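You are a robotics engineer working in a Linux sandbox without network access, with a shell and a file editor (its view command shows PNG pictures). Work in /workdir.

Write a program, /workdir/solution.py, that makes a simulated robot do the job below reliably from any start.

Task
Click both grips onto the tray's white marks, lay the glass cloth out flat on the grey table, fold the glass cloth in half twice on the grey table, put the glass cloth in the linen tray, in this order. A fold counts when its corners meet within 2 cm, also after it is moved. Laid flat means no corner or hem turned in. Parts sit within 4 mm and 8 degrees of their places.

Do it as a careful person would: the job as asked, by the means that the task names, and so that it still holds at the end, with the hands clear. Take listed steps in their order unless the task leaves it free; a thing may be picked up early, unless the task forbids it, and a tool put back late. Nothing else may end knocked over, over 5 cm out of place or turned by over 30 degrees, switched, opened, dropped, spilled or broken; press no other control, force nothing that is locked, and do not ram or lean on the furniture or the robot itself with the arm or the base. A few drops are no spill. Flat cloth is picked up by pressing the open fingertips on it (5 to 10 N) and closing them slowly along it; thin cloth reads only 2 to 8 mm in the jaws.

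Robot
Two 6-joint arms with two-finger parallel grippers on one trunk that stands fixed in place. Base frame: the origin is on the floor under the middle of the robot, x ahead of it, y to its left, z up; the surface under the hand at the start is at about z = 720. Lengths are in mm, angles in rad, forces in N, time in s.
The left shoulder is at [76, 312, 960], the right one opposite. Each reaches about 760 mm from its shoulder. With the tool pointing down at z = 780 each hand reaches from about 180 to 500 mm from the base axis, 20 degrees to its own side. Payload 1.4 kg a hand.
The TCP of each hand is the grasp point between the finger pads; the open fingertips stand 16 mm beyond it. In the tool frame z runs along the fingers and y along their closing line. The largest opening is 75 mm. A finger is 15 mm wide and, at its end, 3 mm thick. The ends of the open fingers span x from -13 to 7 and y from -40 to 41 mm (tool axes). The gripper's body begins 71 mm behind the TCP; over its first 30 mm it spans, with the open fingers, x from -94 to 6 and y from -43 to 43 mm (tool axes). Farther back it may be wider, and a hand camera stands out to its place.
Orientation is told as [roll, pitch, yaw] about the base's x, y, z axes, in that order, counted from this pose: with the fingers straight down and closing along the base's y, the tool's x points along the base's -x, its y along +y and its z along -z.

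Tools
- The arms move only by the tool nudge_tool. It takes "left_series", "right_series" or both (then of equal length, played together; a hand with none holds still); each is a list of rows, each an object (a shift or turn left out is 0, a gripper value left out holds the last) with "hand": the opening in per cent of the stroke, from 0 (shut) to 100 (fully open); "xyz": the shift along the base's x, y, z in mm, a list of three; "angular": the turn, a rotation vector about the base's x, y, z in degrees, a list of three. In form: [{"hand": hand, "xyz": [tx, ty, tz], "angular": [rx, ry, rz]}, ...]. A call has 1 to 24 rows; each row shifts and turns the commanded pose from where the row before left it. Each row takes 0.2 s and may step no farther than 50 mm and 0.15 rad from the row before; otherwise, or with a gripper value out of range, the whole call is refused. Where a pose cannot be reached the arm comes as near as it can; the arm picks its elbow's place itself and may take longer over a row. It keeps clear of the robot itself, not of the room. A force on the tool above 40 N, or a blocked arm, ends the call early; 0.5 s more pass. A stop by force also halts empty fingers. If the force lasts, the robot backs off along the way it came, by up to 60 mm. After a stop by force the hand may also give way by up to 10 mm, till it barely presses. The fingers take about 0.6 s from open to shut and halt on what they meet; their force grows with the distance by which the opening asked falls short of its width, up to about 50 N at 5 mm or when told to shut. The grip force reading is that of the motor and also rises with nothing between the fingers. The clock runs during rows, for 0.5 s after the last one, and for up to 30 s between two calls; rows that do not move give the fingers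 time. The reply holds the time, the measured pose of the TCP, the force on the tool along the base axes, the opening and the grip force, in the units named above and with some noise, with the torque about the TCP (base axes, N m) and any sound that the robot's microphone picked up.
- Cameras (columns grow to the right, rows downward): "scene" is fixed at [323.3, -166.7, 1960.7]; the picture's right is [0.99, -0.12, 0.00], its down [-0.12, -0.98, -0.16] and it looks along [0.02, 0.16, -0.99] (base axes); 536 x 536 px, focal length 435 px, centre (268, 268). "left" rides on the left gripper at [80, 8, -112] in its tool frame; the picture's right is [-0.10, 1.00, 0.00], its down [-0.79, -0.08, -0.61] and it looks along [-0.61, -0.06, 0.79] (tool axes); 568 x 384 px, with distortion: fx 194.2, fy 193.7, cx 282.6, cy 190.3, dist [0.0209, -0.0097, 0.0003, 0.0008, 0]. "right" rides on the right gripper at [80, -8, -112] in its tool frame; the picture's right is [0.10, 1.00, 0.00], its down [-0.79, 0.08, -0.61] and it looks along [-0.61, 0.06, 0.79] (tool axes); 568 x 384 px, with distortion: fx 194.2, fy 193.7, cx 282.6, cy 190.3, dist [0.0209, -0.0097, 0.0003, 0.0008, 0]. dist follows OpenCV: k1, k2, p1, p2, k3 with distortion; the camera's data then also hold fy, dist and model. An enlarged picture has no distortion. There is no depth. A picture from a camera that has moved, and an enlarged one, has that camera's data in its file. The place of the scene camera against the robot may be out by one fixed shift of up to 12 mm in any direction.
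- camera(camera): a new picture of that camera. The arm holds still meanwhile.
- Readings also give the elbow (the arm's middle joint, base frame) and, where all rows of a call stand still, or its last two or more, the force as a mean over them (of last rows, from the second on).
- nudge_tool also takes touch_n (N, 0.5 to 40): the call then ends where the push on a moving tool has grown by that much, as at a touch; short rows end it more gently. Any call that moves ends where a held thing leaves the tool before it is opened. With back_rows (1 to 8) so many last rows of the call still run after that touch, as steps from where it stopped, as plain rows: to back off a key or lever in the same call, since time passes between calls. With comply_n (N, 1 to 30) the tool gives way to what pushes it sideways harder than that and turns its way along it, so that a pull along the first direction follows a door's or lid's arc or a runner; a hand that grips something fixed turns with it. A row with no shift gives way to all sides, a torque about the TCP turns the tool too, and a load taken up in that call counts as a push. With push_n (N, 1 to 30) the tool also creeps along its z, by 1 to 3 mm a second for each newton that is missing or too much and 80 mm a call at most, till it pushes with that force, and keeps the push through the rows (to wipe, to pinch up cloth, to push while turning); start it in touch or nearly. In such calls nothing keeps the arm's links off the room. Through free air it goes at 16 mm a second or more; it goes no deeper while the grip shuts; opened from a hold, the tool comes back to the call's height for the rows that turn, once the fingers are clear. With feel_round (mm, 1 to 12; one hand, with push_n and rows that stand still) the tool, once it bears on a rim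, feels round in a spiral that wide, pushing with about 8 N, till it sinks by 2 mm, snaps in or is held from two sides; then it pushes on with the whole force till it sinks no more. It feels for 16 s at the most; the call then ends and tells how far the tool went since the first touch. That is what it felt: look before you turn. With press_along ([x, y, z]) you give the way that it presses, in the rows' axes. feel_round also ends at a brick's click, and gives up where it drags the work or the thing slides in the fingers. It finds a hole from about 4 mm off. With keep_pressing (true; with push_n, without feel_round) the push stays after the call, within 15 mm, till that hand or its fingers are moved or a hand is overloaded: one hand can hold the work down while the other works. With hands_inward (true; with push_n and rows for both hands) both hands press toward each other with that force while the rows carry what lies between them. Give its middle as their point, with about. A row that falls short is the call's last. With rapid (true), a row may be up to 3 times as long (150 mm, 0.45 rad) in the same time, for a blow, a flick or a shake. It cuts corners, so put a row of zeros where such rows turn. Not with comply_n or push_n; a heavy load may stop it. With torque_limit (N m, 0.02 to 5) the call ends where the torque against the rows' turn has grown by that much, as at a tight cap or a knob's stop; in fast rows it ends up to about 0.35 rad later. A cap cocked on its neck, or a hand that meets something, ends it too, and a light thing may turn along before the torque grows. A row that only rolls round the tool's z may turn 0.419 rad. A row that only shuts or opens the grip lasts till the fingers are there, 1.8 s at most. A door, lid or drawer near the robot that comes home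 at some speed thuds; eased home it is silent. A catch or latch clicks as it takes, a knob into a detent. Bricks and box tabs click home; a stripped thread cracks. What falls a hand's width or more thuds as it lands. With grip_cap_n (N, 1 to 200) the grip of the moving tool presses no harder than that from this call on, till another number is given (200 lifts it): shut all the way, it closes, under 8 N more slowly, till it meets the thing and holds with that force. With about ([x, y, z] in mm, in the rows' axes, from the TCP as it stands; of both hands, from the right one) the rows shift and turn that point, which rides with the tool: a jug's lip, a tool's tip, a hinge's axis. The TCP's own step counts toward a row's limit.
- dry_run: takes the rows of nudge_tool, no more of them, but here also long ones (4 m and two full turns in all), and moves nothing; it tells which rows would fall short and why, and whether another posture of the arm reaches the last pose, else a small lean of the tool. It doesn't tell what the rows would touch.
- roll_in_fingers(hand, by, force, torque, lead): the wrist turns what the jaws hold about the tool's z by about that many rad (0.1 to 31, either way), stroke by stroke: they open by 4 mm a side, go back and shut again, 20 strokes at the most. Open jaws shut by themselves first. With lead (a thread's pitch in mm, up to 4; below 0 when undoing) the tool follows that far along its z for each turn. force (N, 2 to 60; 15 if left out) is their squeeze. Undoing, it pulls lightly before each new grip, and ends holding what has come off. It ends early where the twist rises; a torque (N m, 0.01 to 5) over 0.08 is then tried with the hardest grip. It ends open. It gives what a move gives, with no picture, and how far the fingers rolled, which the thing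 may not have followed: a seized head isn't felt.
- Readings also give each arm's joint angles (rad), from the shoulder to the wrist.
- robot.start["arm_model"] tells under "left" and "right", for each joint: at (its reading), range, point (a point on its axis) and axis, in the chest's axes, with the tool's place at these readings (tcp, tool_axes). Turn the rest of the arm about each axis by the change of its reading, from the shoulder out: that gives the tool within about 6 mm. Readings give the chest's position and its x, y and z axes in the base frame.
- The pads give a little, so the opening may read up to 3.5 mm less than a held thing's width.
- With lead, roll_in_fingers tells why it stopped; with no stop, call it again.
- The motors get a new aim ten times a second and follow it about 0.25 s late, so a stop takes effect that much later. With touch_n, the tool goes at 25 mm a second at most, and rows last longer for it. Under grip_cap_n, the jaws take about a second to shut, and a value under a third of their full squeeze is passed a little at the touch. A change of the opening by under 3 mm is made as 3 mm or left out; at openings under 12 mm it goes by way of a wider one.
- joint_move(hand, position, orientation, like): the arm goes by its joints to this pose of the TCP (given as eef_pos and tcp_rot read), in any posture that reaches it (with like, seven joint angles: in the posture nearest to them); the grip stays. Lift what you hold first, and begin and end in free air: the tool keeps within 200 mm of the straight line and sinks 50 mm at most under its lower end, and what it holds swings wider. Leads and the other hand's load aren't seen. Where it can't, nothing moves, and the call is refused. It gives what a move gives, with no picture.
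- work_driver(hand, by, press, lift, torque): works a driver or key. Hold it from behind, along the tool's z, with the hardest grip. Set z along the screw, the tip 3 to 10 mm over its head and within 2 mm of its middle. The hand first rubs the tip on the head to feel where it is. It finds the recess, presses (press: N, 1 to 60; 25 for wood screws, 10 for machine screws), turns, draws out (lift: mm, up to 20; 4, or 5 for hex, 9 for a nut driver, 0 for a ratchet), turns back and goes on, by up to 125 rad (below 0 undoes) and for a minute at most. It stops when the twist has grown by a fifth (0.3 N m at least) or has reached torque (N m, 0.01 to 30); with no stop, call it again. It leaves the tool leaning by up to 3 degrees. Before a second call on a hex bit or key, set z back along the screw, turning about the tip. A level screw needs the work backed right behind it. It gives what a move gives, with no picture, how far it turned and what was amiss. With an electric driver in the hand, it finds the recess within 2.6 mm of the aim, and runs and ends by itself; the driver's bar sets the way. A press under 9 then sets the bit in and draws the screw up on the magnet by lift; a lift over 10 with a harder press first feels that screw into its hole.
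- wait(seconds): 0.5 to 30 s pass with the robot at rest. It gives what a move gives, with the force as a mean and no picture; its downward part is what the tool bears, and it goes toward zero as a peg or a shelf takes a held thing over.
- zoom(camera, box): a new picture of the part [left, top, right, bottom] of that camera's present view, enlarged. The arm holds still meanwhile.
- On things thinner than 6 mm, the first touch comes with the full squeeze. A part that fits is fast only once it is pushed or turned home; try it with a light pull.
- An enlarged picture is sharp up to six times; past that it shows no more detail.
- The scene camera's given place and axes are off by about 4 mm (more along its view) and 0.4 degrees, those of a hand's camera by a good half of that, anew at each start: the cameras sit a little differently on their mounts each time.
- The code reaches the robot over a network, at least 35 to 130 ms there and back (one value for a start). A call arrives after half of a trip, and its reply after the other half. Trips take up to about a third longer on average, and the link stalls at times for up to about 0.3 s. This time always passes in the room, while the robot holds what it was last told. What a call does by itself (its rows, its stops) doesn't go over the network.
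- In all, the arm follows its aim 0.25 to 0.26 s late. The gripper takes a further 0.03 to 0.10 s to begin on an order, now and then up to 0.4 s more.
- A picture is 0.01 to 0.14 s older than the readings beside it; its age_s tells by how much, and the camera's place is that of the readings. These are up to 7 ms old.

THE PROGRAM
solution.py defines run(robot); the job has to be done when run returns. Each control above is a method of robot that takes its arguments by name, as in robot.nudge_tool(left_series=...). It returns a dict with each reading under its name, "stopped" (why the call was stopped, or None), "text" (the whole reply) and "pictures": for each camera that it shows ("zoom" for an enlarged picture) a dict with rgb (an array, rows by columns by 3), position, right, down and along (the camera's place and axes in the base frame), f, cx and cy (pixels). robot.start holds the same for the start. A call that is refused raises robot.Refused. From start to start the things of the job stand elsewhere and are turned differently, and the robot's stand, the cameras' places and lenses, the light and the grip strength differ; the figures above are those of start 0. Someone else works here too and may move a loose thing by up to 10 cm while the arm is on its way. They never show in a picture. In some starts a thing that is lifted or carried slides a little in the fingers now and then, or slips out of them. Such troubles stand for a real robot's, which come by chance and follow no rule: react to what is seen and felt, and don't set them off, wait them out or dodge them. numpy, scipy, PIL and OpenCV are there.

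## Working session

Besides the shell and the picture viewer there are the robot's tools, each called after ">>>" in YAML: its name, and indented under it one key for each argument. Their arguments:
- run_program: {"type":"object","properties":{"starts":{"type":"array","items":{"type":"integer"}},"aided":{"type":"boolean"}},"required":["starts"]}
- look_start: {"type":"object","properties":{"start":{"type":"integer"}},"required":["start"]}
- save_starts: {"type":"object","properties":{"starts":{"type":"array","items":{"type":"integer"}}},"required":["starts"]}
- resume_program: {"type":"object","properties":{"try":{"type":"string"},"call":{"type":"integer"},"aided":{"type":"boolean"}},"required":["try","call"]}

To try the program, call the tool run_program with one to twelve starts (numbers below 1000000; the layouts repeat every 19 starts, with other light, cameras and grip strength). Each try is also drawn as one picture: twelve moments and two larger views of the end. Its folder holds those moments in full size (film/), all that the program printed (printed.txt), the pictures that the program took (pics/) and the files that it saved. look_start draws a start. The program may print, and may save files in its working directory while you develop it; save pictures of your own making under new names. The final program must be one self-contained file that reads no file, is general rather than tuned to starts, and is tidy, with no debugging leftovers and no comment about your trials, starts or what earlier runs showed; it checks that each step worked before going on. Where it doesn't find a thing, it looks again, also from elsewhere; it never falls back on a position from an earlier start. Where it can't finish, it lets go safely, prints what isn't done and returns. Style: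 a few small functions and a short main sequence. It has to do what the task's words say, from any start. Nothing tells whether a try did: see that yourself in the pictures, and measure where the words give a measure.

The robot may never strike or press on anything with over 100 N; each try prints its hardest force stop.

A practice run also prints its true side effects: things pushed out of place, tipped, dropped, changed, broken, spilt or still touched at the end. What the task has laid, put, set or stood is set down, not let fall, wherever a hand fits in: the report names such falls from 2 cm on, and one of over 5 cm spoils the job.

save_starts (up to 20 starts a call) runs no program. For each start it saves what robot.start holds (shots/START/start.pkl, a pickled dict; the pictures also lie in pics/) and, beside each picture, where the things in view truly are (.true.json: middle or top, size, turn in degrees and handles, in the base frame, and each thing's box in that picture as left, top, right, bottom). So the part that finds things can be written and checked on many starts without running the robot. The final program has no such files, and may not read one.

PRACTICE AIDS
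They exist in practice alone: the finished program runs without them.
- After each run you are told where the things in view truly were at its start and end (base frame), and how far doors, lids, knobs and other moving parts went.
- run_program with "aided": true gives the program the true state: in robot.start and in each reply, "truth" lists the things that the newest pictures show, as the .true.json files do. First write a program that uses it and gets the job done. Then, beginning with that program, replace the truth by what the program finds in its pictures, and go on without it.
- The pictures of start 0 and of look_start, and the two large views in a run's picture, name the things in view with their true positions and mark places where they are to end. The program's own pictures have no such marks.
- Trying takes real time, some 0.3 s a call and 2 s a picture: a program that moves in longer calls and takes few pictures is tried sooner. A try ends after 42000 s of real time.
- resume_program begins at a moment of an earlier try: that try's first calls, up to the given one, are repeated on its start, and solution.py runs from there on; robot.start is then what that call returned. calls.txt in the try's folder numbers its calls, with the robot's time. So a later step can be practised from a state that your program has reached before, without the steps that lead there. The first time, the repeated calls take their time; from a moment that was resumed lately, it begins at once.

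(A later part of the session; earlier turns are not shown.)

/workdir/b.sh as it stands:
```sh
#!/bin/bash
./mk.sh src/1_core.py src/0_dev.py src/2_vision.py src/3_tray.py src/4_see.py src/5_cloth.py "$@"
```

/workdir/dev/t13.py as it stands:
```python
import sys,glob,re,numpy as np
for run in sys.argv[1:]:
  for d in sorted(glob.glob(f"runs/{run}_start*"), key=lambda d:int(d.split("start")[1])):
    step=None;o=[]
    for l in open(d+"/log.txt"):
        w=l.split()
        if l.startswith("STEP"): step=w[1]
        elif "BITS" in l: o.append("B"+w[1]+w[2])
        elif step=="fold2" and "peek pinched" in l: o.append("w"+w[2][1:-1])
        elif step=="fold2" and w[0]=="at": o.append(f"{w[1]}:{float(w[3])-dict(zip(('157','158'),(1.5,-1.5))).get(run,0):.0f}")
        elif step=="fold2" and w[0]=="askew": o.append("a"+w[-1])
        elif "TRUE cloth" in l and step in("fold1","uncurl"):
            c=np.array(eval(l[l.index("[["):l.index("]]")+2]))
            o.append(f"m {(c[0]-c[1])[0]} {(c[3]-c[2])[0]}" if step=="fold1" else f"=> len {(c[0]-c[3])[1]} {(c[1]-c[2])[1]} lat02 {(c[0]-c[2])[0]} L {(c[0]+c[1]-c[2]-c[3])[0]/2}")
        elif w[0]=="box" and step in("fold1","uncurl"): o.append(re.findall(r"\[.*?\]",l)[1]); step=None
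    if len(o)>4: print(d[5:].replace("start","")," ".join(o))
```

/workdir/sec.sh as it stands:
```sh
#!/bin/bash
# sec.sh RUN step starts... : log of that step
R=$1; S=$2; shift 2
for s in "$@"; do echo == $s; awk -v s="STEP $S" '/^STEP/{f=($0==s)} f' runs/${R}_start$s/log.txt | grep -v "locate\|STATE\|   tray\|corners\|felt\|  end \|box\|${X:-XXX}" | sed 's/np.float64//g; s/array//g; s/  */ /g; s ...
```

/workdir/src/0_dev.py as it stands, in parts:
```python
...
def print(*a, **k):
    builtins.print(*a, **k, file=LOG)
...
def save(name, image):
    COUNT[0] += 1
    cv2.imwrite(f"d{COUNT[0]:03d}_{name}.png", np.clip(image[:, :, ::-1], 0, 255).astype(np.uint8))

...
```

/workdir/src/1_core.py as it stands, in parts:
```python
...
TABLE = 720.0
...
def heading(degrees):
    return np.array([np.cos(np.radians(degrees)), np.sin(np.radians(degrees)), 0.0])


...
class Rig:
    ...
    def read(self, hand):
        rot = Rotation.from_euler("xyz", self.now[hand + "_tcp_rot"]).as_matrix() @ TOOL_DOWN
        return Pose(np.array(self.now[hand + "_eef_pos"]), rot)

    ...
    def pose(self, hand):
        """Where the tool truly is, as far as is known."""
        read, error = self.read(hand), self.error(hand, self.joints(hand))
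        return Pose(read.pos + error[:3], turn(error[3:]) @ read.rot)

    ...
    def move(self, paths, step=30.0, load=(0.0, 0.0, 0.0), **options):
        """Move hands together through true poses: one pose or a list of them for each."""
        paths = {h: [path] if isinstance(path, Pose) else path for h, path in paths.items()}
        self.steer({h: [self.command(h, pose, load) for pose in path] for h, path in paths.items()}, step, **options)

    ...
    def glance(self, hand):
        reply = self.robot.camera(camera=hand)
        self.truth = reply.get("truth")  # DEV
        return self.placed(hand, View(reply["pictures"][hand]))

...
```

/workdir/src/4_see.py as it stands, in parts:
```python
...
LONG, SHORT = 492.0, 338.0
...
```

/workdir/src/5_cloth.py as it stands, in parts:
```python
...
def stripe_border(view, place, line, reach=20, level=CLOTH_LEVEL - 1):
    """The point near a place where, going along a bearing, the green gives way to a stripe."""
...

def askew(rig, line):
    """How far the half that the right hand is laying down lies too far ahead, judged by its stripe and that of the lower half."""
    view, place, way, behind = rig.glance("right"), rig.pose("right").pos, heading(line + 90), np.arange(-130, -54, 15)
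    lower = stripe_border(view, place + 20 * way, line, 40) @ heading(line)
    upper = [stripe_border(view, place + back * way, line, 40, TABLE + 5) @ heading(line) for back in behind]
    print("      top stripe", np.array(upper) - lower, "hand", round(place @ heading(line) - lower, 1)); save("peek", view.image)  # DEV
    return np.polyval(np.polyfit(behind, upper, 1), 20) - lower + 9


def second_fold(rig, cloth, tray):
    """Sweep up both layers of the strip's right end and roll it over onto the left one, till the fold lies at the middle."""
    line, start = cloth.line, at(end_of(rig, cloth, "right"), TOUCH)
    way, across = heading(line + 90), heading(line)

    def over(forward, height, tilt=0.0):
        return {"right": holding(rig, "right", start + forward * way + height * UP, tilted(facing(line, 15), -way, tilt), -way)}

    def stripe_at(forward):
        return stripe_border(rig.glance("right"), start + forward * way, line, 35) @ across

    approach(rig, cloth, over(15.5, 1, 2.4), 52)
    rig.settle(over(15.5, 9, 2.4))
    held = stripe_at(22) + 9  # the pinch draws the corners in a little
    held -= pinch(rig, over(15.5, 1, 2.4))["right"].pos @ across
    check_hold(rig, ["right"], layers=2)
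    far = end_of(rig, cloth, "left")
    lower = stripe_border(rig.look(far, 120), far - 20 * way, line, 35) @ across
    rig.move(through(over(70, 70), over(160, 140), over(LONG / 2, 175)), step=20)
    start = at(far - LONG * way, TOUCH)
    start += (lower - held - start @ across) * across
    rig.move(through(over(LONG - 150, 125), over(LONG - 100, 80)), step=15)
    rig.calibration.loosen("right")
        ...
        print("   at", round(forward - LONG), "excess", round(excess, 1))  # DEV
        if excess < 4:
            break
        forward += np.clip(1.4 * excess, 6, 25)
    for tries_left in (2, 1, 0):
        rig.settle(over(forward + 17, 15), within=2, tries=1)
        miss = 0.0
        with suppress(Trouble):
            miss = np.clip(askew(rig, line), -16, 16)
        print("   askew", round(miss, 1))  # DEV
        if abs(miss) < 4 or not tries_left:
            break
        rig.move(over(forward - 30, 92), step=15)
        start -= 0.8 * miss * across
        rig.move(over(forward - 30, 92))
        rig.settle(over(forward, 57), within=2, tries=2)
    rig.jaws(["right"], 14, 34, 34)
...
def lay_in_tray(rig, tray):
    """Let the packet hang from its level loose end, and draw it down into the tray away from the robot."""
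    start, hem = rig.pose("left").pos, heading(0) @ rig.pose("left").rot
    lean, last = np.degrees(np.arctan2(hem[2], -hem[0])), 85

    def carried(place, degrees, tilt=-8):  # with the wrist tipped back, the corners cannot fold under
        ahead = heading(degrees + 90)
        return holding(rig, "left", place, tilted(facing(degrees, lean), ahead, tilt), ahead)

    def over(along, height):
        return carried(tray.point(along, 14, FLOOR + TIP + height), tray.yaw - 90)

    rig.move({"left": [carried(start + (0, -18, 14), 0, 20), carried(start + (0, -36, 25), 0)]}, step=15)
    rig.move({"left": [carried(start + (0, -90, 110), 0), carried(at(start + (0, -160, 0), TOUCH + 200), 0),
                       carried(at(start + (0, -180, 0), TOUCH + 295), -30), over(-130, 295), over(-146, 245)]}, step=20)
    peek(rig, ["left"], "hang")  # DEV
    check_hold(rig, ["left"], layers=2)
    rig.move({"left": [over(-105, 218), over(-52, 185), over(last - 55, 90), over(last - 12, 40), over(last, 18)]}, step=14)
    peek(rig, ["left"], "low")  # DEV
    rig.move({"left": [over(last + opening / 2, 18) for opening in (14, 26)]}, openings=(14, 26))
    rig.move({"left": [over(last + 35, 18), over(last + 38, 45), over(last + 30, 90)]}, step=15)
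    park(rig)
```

```bash
cd /workdir && cat src/3_tray.py; cat dev/g1.py; cat x5.py
```

```text
# ---------------------------------------------------------------- the tray and its grips

FLOOR, RIM, WALL = TABLE + 5, TABLE + 40, 4.0
GRIP_LENGTH, GRIP_WIDTH, GRIP_HEIGHT = 80.0, 14.0, 22.0
SLOT = 12.0  # how far a grip goes down over the rim
GRASP = 20.0  # from a held grip's foot up to the TCP
CARRY = RIM + GRASP + 9
NEAR, FAR = -1, 1


class Tray(namedtuple("Tray", "centre yaw bare")):
    """The tray's place, and the sides whose white marks are in view."""

    HALF = np.array([165.0, 125.0])

    def point(self, along, across, z):
        return at(self.centre, z) + along * heading(self.yaw) + across * heading(self.yaw + 90)

    def local(self, places):
        return (places - at(self.centre, 0)) @ np.c_[heading(self.yaw), heading(self.yaw + 90)]

    def mark(self, side):
        return self.point(side * (self.HALF[0] - WALL / 2), 0, RIM)

    def right_edge(self):
        return min(self.point(end * self.HALF[0], -self.HALF[1], 0)[1] for end in (NEAR, FAR))

    def level_under(self, place):
        """The height at which a grip's foot stands there."""
        beyond = (np.abs(self.local(place)) - self.HALF).max()
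        return FLOOR if beyond < -8 else TABLE if beyond > 6 else RIM - SLOT + 2

    def outline(self, view):
        """The yellow silhouette: the rim where a wall is seen from within, else the wall's shaded foot, and the marks' ends."""
        radius, points, tangents = 20.0, [], []
        for quarter, signs in enumerate(((1, 1), (-1, 1), (-1, -1), (1, -1))):
            hub, start = self.point(*(self.HALF - radius) * signs, 0), self.yaw + 90 * quarter
            steps = [(angle, 0.0) for angle in range(0, 90, 6)] + [(90, run) for run in np.arange(0, 2 * (self.HALF[quarter % 2] - radius), 2.0)]
            points += [hub + radius * heading(start + angle) + run * heading(start + 180) for angle, run in steps]
            tangents += [heading(start + angle + 90) for angle, _ in steps]
        points, tangents = np.array(points), np.array(tangents)
        points[:, 2] = np.where(np.cross(tangents, view.centre - points)[:, 2] > 0, RIM - 1, TABLE + 9)
        yellow = np.abs(self.local(points)[:, 1]) > GRIP_LENGTH / 2 + 6
        pieces = [(points[yellow], tangents[yellow])]
        for side in self.bare:
            for end in (-1, 1):
                over = np.array([self.point(side * (self.HALF[0] - min(run, WALL)), end * GRIP_LENGTH / 2, RIM - max(run - WALL, 0)) for run in range(14)])
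                pieces.append((over[:-1], -side * end * np.diff(over, axis=0)))
        return [np.vstack(part) for part in zip(*pieces)]


def find_tray(rig, bare=()):
    points = grid(at((450, 250), RIM), 400, step=4)
    yellow = ndimage.binary_opening(rig.look(points[100, 100], 400).sample(points, yellowness) > 0)
    centre, size, line = rectangle_round(points[cluster(yellow, 8)])
    if np.abs(size - 2 * Tray.HALF).max() > 40:
        raise Trouble("the tray is not in sight")
    rough = np.r_[centre, line]
    view = rig.look(centre, 210)

    def tray(change):
        return Tray(rough[:2] + change[:2], rough[2] + change[2], tuple(bare))

    change = align(*borders(yellowness(view.image)), lambda c: drawn(view, *tray(c).outline(view)), np.diag([15.0, 15.0, 5.0]) ** 2)[0]
    print("   tray", tray(change).centre, round(tray(change).yaw, 2), [(t["centre"], t["yaw"] + 90) for t in true_things(rig, "linen tray") if "centre" in t])  # DEV
    return tray(change)


def find_grips(view, centre, half):
    """The middles and bearings of dark bars of a grip's size."""
    points = grid(centre, half, step=0.5)
    dark, found = view.sample(points, darkness), []
    for least in (0.14, 0.07, 0.0, -0.07):  # the strictest first, since it leaves out a bar's shadow
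        labels, _ = ndimage.label(cv2.morphologyEx((dark > least).astype(np.uint8), cv2.MORPH_OPEN, np.ones((9, 9))))
        for label in np.nonzero(np.bincount(labels.ravel())[1:] > 2500)[0] + 1:
            blob = points[labels == label]
            spreads, axes = np.linalg.eigh(np.cov(blob[:, :2].T))
            width, length = np.sqrt(12 * np.abs(spreads))
            bar = 11.5 < width < 30 and 70 < length < 95 and len(blob) / 4 > 0.96 * width * length and np.percentile(dark[labels == label], 85) > 0.1
            if bar and all(norm(blob.mean(0) - other) > 10 for other, _ in found):
                print("      grip", blob.mean(0), round(width, 1), round(length, 1), round(bearing(axes[:, 1]), 1), least, round(len(blob) / 4 / width / length, 2))  # DEV
                found.append((blob.mean(0), bearing(axes[:, 1])))
    return found


def astride(rig, place, line):
    """The left tool upright at a place, set to close across a line."""
    poses = [Pose(place, facing(wrap(line + 90, 180) - 90 + half)) for half in (0, 180)]
    poses = [pose for pose in poses if rig.reaches("left", pose) and rig.reaches("left", raised(pose, 30))]
    if not poses:
        raise Trouble("a place on the tray is out of reach")
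    return min(poses, key=lambda pose: abs(rig.arms["left"].solve(pose)[0][5]) + 0.2 * norm(turn_between(pose.rot, rig.pose("left").rot)))


def holds(rig, width):
    return abs(rig.width("left") - width + 1) < 2.5


def grasp(rig, goal, width):
    """Come down astride a thing of that width and shut the fingers on it."""
    rig.jaws(["left"], width + 28)
    rig.settle({"left": raised(goal, 26)}, within=2)
    rig.settle({"left": goal}, within=2, tries=1)
    rig.jaws(["left"], 0)
    if not holds(rig, width):
        raise Trouble("the fingers did not get hold")


def pick_grip(rig, tray, centre, line):
    """Take a grip by its middle and lift it just over the rim's height."""
    foot = tray.level_under(centre)
    goal = astride(rig, at(centre, foot + GRASP), line)
    rig.jaws(["left"], 60)
    for height in (100, 55):
        rig.travel({"left": raised(goal, height)})
        view = rig.locate("left", tray.outline, yellowness)
    seen = [grip for grip in find_grips(view, at(centre, foot + GRIP_HEIGHT / 2), 70) if norm((grip[0] - centre)[:2]) < 20]
    if not seen:
        raise Trouble("the grip is no longer there")
    centre, line = seen[0]
    goal = Pose(at(centre, foot + GRASP), turn(np.radians(wrap(line - bearing(goal.rot[:, 0]), 180)) * UP) @ goal.rot)
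    grasp(rig, goal, GRIP_WIDTH)
    rig.move({"left": Pose(at(centre, CARRY), goal.rot)}, step=20)


def held_middle(view, pose):
    """How far the middle of the held grip lies from the TCP, judged by its sides and its end under the camera."""
    line = bearing(-pose.rot[:, 0])
    top = grid(pose.pos - 27 * heading(line) + (GRIP_HEIGHT - GRASP - 1) * UP, (6, 16), line, 0.25)
    dark = biggest(view.sample(top, darkness) > 0)
    if abs(dark.mean() * 32 - GRIP_WIDTH) > 4:
        raise Trouble("the grip does not lie straight in the fingers")
    across = (top[dark].mean(0) - pose.pos) @ heading(line + 90)
    foot = grid(pose.pos - 40 * heading(line) + across * heading(line + 90) - GRASP * UP, (25, 16), line, 0.25)
    ends = np.where(biggest(view.sample(foot, darkness) > 0), (foot - pose.pos) @ heading(line), 0.0).min(0)
    along = np.sort(ends)[12] + GRIP_LENGTH / 2
    print("      held", round(along, 1), round(across, 1), "width", round(dark.mean() * 32, 1))  # DEV
    return along * heading(line) + across * heading(line + 90)


def mark_middle(view, tray, side, line):
    """The middle of a white mark, judged by its end under the camera."""
    colours = view.sample(grid(tray.mark(side) - GRIP_LENGTH / 2 * heading(line) - UP, (15, 0.5), line, 0.25)).mean(1)
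    whiteness = colours[:, 2] / (colours[:, 1] + 1)
    bare, white = np.median(whiteness[:12]), np.median(whiteness[-12:])
    print("      mark", round(15 - 30 * np.mean(whiteness > (bare + white) / 2), 1), round(bare, 2), round(white, 2))  # DEV
    if white - bare < 0.15:
        raise Trouble("the white mark is not in sight")
    return tray.mark(side) + (15 - 30 * np.mean(whiteness > (bare + white) / 2)) * heading(line)


def line_up(rig, tray, side):
    """Bring the held grip over a mark; gives the pose in which it would sit home."""
    over = astride(rig, at(tray.mark(side), CARRY), tray.yaw + 90)
    rig.travel({"left": Pose(over.pos - 45 * side * heading(tray.yaw), over.rot)})
    view, along = rig.locate("left", tray.outline, yellowness), -over.rot[:, 0]
    seat = mark_middle(view, tray, side, bearing(along)) - held_middle(view, rig.pose("left")) + (GRASP - SLOT) * UP
    rig.settle({"left": Pose(seat + (SLOT + 7) * UP, over.rot)}, within=2.5)
    before = rig.pose("left").pos
    rig.locate("left", tray._replace(bare=[other for other in tray.bare if other != side]).outline, yellowness)
    return Pose(seat + along * (along @ (rig.pose("left").pos - before)), over.rot)


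def slot_on(rig, seat):
    """Lower the held grip over the rim; where it lands on the rim's top, try a little to each side."""
    for offset in (0, 1.4, -1.4, 2.8, -2.8):
        goal = Pose(seat.pos + offset * seat.rot[:, 1], seat.rot)
        rig.settle({"left": raised(goal, SLOT + 4)}, within=0.8)
        rig.glance("left"); true_grips(rig, "over")  # DEV
        for force in (2, 9):
            rig.press({"left": raised(goal, 5)}, force)
            print(f"      in {offset} {force}", rig.pose('left').pos - goal.pos)  # DEV
            if rig.pose("left").pos[2] < seat.pos[2] + 0.6 * SLOT:
                return goal
    raise Trouble("the grip would not go over the rim")


def press_home(rig, seat, clicks):
    """Press till the grip snaps, which it does only right on its mark."""
    for offset in (0, 2.5, -2.5, 5, -5):
        goal = Pose(seat.pos + offset * seat.rot[:, 0], seat.rot)
        if rig.clicks == clicks:
            rig.settle({"left": raised(goal, 5)}, within=1.2, tries=3)
        with suppress(Trouble):
            for force in (9, 16, 22, 27):
                if rig.clicks == clicks:
                    rig.press({"left": goal}, force)
                    print(f"      press {offset} {force}", rig.pose('left').pos - goal.pos, rig.now["left_contact_force"][2])  # DEV


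def fit_grip(rig, tray, side):
    """Take the nearest loose grip and click it on; one that will not go on is stood back in the tray."""
    grips = find_grips(rig.look(tray.centre, 270), at(tray.centre, FLOOR + GRIP_HEIGHT / 2), 260)
    loose = [grip for grip in grips if all(norm(grip[0] - tray.mark(done)) > 45 for done in (NEAR, FAR) if done not in tray.bare)]
    if not loose:
        raise Trouble("no loose grip is in sight")
    pick_grip(rig, tray, *min(loose, key=lambda grip: (tray.level_under(grip[0]) == TABLE, norm(grip[0] - tray.mark(side)))))
    clicks, why = rig.clicks, "the grip did not snap on"
    try:
        press_home(rig, slot_on(rig, line_up(rig, tray, side)), clicks)
    except Trouble as trouble:
        why = str(trouble)
    if rig.clicks == clicks:
        if holds(rig, GRIP_WIDTH):
            places = at(rig.pose("left").pos, CARRY), tray.point(0, 0, CARRY), tray.point(0, 0, FLOOR + GRASP)
            rig.move({"left": [Pose(place, rig.pose("left").rot) for place in places]}, step=15)
        raise Trouble(why)


def slide_tray(rig, tray, target):
    """Slide the tray by its left wall till it stands like another one."""
    for lean in (10, 15, 20, 5, 25, 0, 30):
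        start, goal = (Pose(each.point(-80, Tray.HALF[1] - WALL / 2, RIM + 4), facing(each.yaw, lean)) for each in (tray, target))
        if all(rig.reaches("left", raised(pose, height)) for pose in (start, goal) for height in (0, 60)):
            break
    else:
        raise Trouble("the tray is out of reach")
    rig.jaws(["left"], 34)
    rig.travel({"left": raised(start, 60)})
    rig.locate("left", tray.outline, yellowness)
    grasp(rig, start, WALL)
    rig.settle({"left": goal}, within=4, tries=2)


def bring_tray(rig, target):
    """Slide the tray till the camera shows it at a place."""
    for _ in range(5):
        try:
            tray = find_tray(rig)
            if norm(tray.centre - target.centre) < 12 and abs(tray.yaw - target.yaw) < 4:
                return tray
            slide_tray(rig, tray, target)
        except Trouble as trouble:
            print(f"Looking again: {trouble}.")
        let_go(rig, ["left"])
    raise Trouble("the tray would not slide")


def shift_needed(rig, tray, side, margin):
    """How far ahead the tray has to go for a mark to be within reach by a margin."""
    for shift in range(0, 200, 5):
        with suppress(Trouble):
            astride(rig, at(tray.mark(side), CARRY) + side * (margin - shift) * heading(0), tray.yaw + 90)
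            return -side * shift
    raise Trouble("the tray is out of reach")


def fit_grips(rig):
    """Click on the near grip and then the far one, sliding the tray so that each mark is within reach."""
    bare = [NEAR, FAR]
    for _ in range(14):
        try:
            tray = find_tray(rig, bare)
            true_grips(rig)  # DEV
            if not bare:
                return
            if shift_needed(rig, tray, bare[0], 12):
                slide_tray(rig, tray, tray._replace(centre=tray.centre + (shift_needed(rig, tray, bare[0], 25), 0)))
            else:
                fit_grip(rig, tray, bare[0])
                bare.pop(0)
        except Trouble as trouble:
            print(f"Looking again: {trouble}.")
        let_go(rig, ["left"])
    raise Trouble("the grips would not go on")
EDGES = {}
def watch(rig, tray, tag):
    view = rig.glance("right")
    c = view.pixels(tray.point(-50, 14, FLOOR + 90)); l, t = int(np.clip(c[0] - 110, 0, 348)), int(np.clip(c[1] - 90, 0, 204))
    save("side", rig.robot.zoom(camera="right", box=[l, t, l + 220, t + 180])["pictures"]["zoom"]["rgb"][::-1, ::-1])

def lay(rig, tray, path, last=85, side=True):
    start, hem = rig.pose("left").pos, heading(0) @ rig.pose("left").rot
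    lean = np.degrees(np.arctan2(hem[2], -hem[0]))
    def carried(place, degrees, tilt=-8):
        ahead = heading(degrees + 90)
        return holding(rig, "left", place, tilted(facing(degrees, lean), ahead, tilt), ahead)
    def over(along, height, tilt=-8):
        return carried(tray.point(along, 14, FLOOR + TIP + height), tray.yaw - 90, tilt)
    rig.move({"left": [carried(start + (0, -18, 14), 0, 20), carried(start + (0, -36, 25), 0)]}, step=15)
    rig.move({"left": [carried(start + (0, -90, 110), 0), carried(at(start + (0, -160, 0), TOUCH + 200), 0),
                       carried(at(start + (0, -180, 0), TOUCH + 295), -30), over(-130, 295), over(-146, 245)]}, step=20)
    if side:
        rig.jaws(["right"], 0); rig.travel({"right": holding(rig, "right", tray.point(-50, -280, 900), facing(42, 40))})
        watch(rig, tray, "hang")
        for stage in path:
            rig.move({"left": over(*stage)}, step=14); watch(rig, tray, "")
    else:
        rig.move({"left": [over(*stage) for stage in path]}, step=14)
    rig.move({"left": [over(last + opening / 2, 18) for opening in (14, 26)]}, openings=(14, 26))
    rig.move({"left": [over(last + 35, 18), over(last + 38, 45), over(last + 30, 90)]}, step=15)
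    park(rig)

OLD = [(-105, 218), (-78, 201), (-52, 185), (-11, 137), (30, 90), (73, 40), (85, 18)]
def stow(rig, path=OLD, before=None, **k):
    tray, cloth = find_tray(rig), Cloth(rig)
    if before: before(rig, cloth); cloth = Cloth(rig)
    take_packet(rig, tray, at((cloth.centre[0] - 12, EDGES[rig.name]), TABLE))
    lay(rig, tray, path, **k)
    Cloth(rig)
#!/usr/bin/env python3
# x5.py devfile TESTS RUN_startS:call ... : builds a resume program; the calibration is that of the first STATE after (or with '-' before) that call
import sys, subprocess
dev, tests, *specs = sys.argv[1:]
states = {}
for spec in specs:
    run, call = spec.split(":")
    t = next(float(l.split()[1]) for l in open(f"runs/{run}/calls.txt") if l.split()[0] == call.rstrip("-"))
    lines = [l for l in open(f"runs/{run}/log.txt") if l.startswith("STATE")]
    line = [l for l in lines if float(l.split()[1]) <= t + .3][-1] if call.endswith("-") else next((l for l in lines if float(l.split()[1]) >= t - .3), lines[-1])
    states[t] = (run, eval(line[line.index("["):line.rindex("]") + 1]))
    print(run, call, t)
open("dev/_v.py", "w").write(open("src/6_main.py").read().split("def run(")[0] + open(f"dev/{dev}.py").read() + f"\nEDGES = { {r: float([l for l in open(f'runs/{r}/log.txt') if l.startswith('   box')][-1].split()[-1]) for r, _ in states.values()} }\nSTATES = {states}\nTESTS = {tests}\n" + '''
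def run(robot):
    rig = Rig(robot)
    rig.name, state = STATES[min(STATES, key=lambda t: abs(t - rig.now["t"]))]
    restore(rig, state)
    print("RESUMED", rig.name)
    try:
        TESTS(rig)
    except (Trouble, IndexError, TypeError, StopIteration) as t:
        import traceback; print(traceback.format_exc()[-600:])
        builtins.print("FAILED", repr(t))
    dump(rig)
''')
print(subprocess.run(["./b.sh", "dev/_v.py"], capture_output=True, text=True).stdout.split("\n")[0])
```

```bash
cd /workdir && W=220 ./sec.sh 165 fold2 93 84; python3 dev/t13.py 165
```

```text
== 93
STEP fold2
 peek pressed [[433, -275, 737]] c0 [349 197 723] 0-3 [ -1 491 0] 1-2 [ -4 495 0] 0-1 [-6 1 2] 3-2 [-9 5 2]
 peek gathered [[434, -274, 737]] c0 [348 183 723] 0-3 [-10 489 2] 1-2 [-10 495 0] 0-1 [-6 0 2] 3-2 [-6 6 0]
 shut [([2. , 0.9, 1.7])]
 peek pinched [4.4] [[431, -274, 755]] c0 [347 179 723] 0-3 [-13 486 -1] 1-2 [-16 488 0] 0-1 [-7 1 2] 3-2 [-10 3 3]
 holding right [422.3 84. 816.5] 0 5
 lower 8.0 held 6.0
 holding right [430.3 108. 793.5] 7 0
 at -76 excess 18.5
 lower -0.7 held 6.0
 holding right [429.5 133. 793.5] 7 10
 at -51 excess 9.5
 lower 0.3 held 6.0
 holding right [429.8 146.3 793.5] 7 10
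 at -38 excess 1.5
 holding right [429.8 163.3 751.5] 7 15
 askew 0.0
 holding right [429.8 169.3 768.5] 14 10
 holding right [429.8 169.3 806.5] 14 10
 T [[345, 179, 723], [352, 178, 721], [372, 128, 744], [362, 138, 751]] 0.26 751.0  [ 7.3 58.6 15.8 52.5 61.4 51. ] {}
 rolled 71.0
== 84
STEP fold2
 peek pressed [[437, -347, 737]] c0 [351 130 723] 0-3 [ 5 492 0] 1-2 [ 2 495 0] 0-1 [-7 6 2] 3-2 [-10 9 2]
 peek gathered [[437, -344, 738]] c0 [351 118 723] 0-3 [ -1 492 1] 1-2 [ -3 495 0] 0-1 [-7 5 2] 3-2 [-9 8 1]
 shut [([2. , 1.2, 3.2])]
 peek pinched [4.0] [[436, -345, 756]] c0 [351 108 723] 0-3 [ -7 485 0] 1-2 [-12 485 0] 0-1 [-7 5 2] 3-2 [-12 5 2]
 lower -3.9 held 1.1
 at -76 excess 14.5
 lower -1.1 held 1.1
 at -56 excess 1.5
 top stripe [-16.5 -15.5 -14.8 -14.3 -13. -12. ] hand -0.5
 askew 1.2
 T [[352, 112, 723], [358, 106, 721], [366, 105, 727], [357, 106, 724]] 0.26 738.0  [ 8.7 10. 9.5 7.9 16.2 3.2] {}
 rolled 15.0
165_82 m -12 -6 [498.7 154.8] w4.2 -76:4 -70:4 a-5.9 a-2.0 => len 5 3 lat02 -4 L 4.0 [248.  159.9]
165_83 m -11 -8 [499. 157.] w4.7 -76:16 -53:4 a0.6 => len 1 -3 lat02 -12 L -3.5 [253.5 156.5]
165_84 m -7 -9 [498.2 154.8] w4.0 -76:14 -56:2 a1.2 => len 5 -4 lat02 -13 L -6.0 [251.4 155.3]
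165_85 m -7 -8 [499.1 153.7] w4.7 -76:16 -54:2 a-8.3 a-3.0 => len 3 -1 lat02 -10 L -2.5 [252.  162.9]
165_86 m -8 -9 [495.  154.9] w4.8 -76:14 -56:2 a-1.0 => len -8 -11 lat02 -11 L -3.0 [247.8 154.2]
165_87 m -7 -8 [496.5 154.6] w4.6 -76:16 -54:2 a-3.3 => len -3 -4 lat02 -7 L 0.5 [249.8 154.7]
165_89 m -5 -6 [512.4 156.1] w2.4 w2.4 w2.4
165_90 m -12 -7 [498.1 157. ] w4.0 -76:8 -64:4 a-10.5 a1.4 => len 2 -2 lat02 -11 L -3.5 [251.4 161.5]
165_91 m -8 -7 [505.9 157. ] w4.2 -76:14 -57:0 a-6.6 a-2.1 => len 0 -6 lat02 -11 L -4.5 [255.1 160.4]
165_93 m -6 -9 [495. 155.] w4.4 -76:18 -51:10 -38:2 a0.0 => len -10 -10 lat02 -24 L -17.0 [257.8 156.1]
```

```bash
cd /workdir && cp -r src src_old15 && python3 - <<'EOF'
import re
p='src/5_cloth.py'; s=open(p).read()
old=s[s.index("def askew("):s.index("def second_fold(")]
new='''def lower_stripe(view, place, line, guess):
    """How far ahead the lower half's stripe begins at a place; a guess holds where it does not show near there."""
    with suppress(Trouble):
        seen = stripe_border(view, place, line, 38) @ heading(line)
        print("   lower", round(seen - guess, 1))  # DEV
        if abs(seen - guess) < 16:
            return seen
    return guess


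def askew(rig, line, lower):
    """How far the half that the right hand is laying down lies too far ahead, judged by its stripe and that of the lower half."""
    view, place, way, behind = rig.glance("right"), rig.pose("right").pos, heading(line + 90), np.arange(-130, -54, 15)
    lower = lower_stripe(view, place + 20 * way, line, lower)
    upper = [stripe_border(view, place + back * way, line, 40, TABLE + 5) @ heading(line) for back in behind]
    print("      top stripe", np.array(upper) - lower, "hand", round(place @ heading(line) - lower, 1)); save("peek", view.image)  # DEV
    return np.polyval(np.polyfit(behind, upper, 1), 20) - lower + 9


'''
s=s.replace(old,new)
s=s.replace('''    def stripe_at(forward):
        return stripe_border(rig.glance("right"), start + forward * way, line, 35) @ across

''','')
s=s.replace('''    held = stripe_at(22) + 9  # the pinch draws the corners in a little
''','''    held = stripe_border(rig.glance("right"), start + 22 * way, line, 35) @ across + 9  # the pinch draws the corners in a little
''')
s=s.replace('''        with suppress(Trouble):
            seen = stripe_at(LONG - 20)
            print("   lower", round(seen - lower, 1), "held", round(held, 1))  # DEV
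            lower = seen if abs(seen - lower) < 16 else lower
''','''        lower = lower_stripe(rig.glance("right"), start + (LONG - 20) * way, line, lower)
''')
s=s.replace("askew(rig, line), -16","askew(rig, line, lower), -16")
s=s.replace('''    rig.move({"left": [over(-105, 218), over(-52, 185), over(last - 55, 90), over(last - 12, 40), over(last, 18)]}, step=14)
''','''    wipe = ((-148, 226), (-115, 212), (-70, 197), (-20, 175))  # the fold is dragged along the floor, or it would roll as it lands
    rig.move({"left": [over(*stage) for stage in (*wipe, (20, 135), (50, 90), (75, 45), (last, 18))]}, step=14)
''')
open(p,'w').write(s)
EOF
./b.sh src/6_main.py; grep -n "stripe_at" src/*.py
```

```text
built
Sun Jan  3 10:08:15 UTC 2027
```

```bash
cd /workdir && for s in 82 83 84 85 86 87 90 91 93; do grep "   box" runs/165_start$s/log.txt | tail -1; done; grep -n "rig.look\|find_tray(\|Cloth(" src/*.py | grep -v 0_dev; grep -h "Looking\|note:" runs/165_start*/log.txt | sed 's/[0-9.]\+/N/g' | sort | uniq -c | sort -rn | cut -c1-200 | head -30
```

```text
   box [625.1 399.1 722. ] [246.9 156.3] -89.4 folds 3 edge 516.2511103680803
   box [656.8 353.1 722. ] [261.2 159. ] 87.6 folds 3 edge 472.9182908979806
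   box [646.5 315.6 722. ] [255.8 157.9] 89.7 folds 3 edge 422.6997074393408
   box [628.8 248.9 722. ] [248.9 172.3] 87.7 folds 3 edge 378.33323332467535
   box [631.1 380.4 722. ] [243.9 175.9] -89.3 folds 3 edge 528.5646387205152
   box [636.4 353.9 722. ] [245.9 157.3] 84.0 folds 3 edge 474.6353739040609
   box [629.6 307.  722. ] [257.5 160.8] 88.1 folds 3 edge 426.8731759245067
   box [617.  310.3 722. ] [251.5 158. ] 86.6 folds 3 edge 423.4975797388598
   box [649.9 388.1 722. ] [253.  157.5] 85.0 folds 3 edge 524.4059055744796
src/3_tray.py:54:def find_tray(rig, bare=()):
src/3_tray.py:56:    yellow = ndimage.binary_opening(rig.look(points[100, 100], 400).sample(points, yellowness) > 0)
src/3_tray.py:61:    view = rig.look(centre, 210)
src/3_tray.py:195:    grips = find_grips(rig.look(tray.centre, 270), at(tray.centre, FLOOR + GRIP_HEIGHT / 2), 260)
src/3_tray.py:231:            tray = find_tray(rig)
src/3_tray.py:255:            tray = find_tray(rig, bare)
src/4_see.py:21:    floor = ndimage.binary_opening(rig.look(points[180, 130], 180).sample(points, brownness) > 0, iterations=3)
src/4_see.py:71:        green = cluster(ndimage.binary_opening(rig.look(points[110, 200], 600).sample(points, greenness) > 0), 5)
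src/4_see.py:76:        self.view, self.points = rig.look(middle, half.max()), grid(middle, half)
src/5_cloth.py:261:    green = rig.look(guess, 120).sample(points, greenness) > 0
src/5_cloth.py:364:    lower = stripe_border(rig.look(far, 120), far - 20 * way, line, 35) @ across
src/6_main.py:7:    tray = find_tray(rig)
src/6_main.py:20:            tray, cloth = find_tray(rig), Cloth(rig)
src/6_main.py:71:        home = find_tray(rig)
src/6_main.py:76:        Cloth(rig)  # DEV
     26    note: N ['the right forearm leant on something, up to N N']
     24    note: N ['heard: snap']
      7 Looking again: the corner is no longer thereN
      3 Looking again: the fingers do not hold the clothN
      2    note: N ['left hand out of reach, approached as far as the arm can: row N (row N: joint N at its end (N is at the shoulder); short by N mm and N rad)']
      1 Looking again: the grip would not go over the rimN
      1 Looking again: stopped in row N (left hand): the force on the tool passed its limit at N N (the readings are from after the stop); the commanded pose is now the measured oneN
      1    note: N ['stopped in row N (right hand): the held thing left the tool; the commanded pose is now the measured one']
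      1    note: N ['stopped in row N (left hand): the force on the tool passed its limit at N N (the readings are from after the stop); the commanded pose is now the mea']
```

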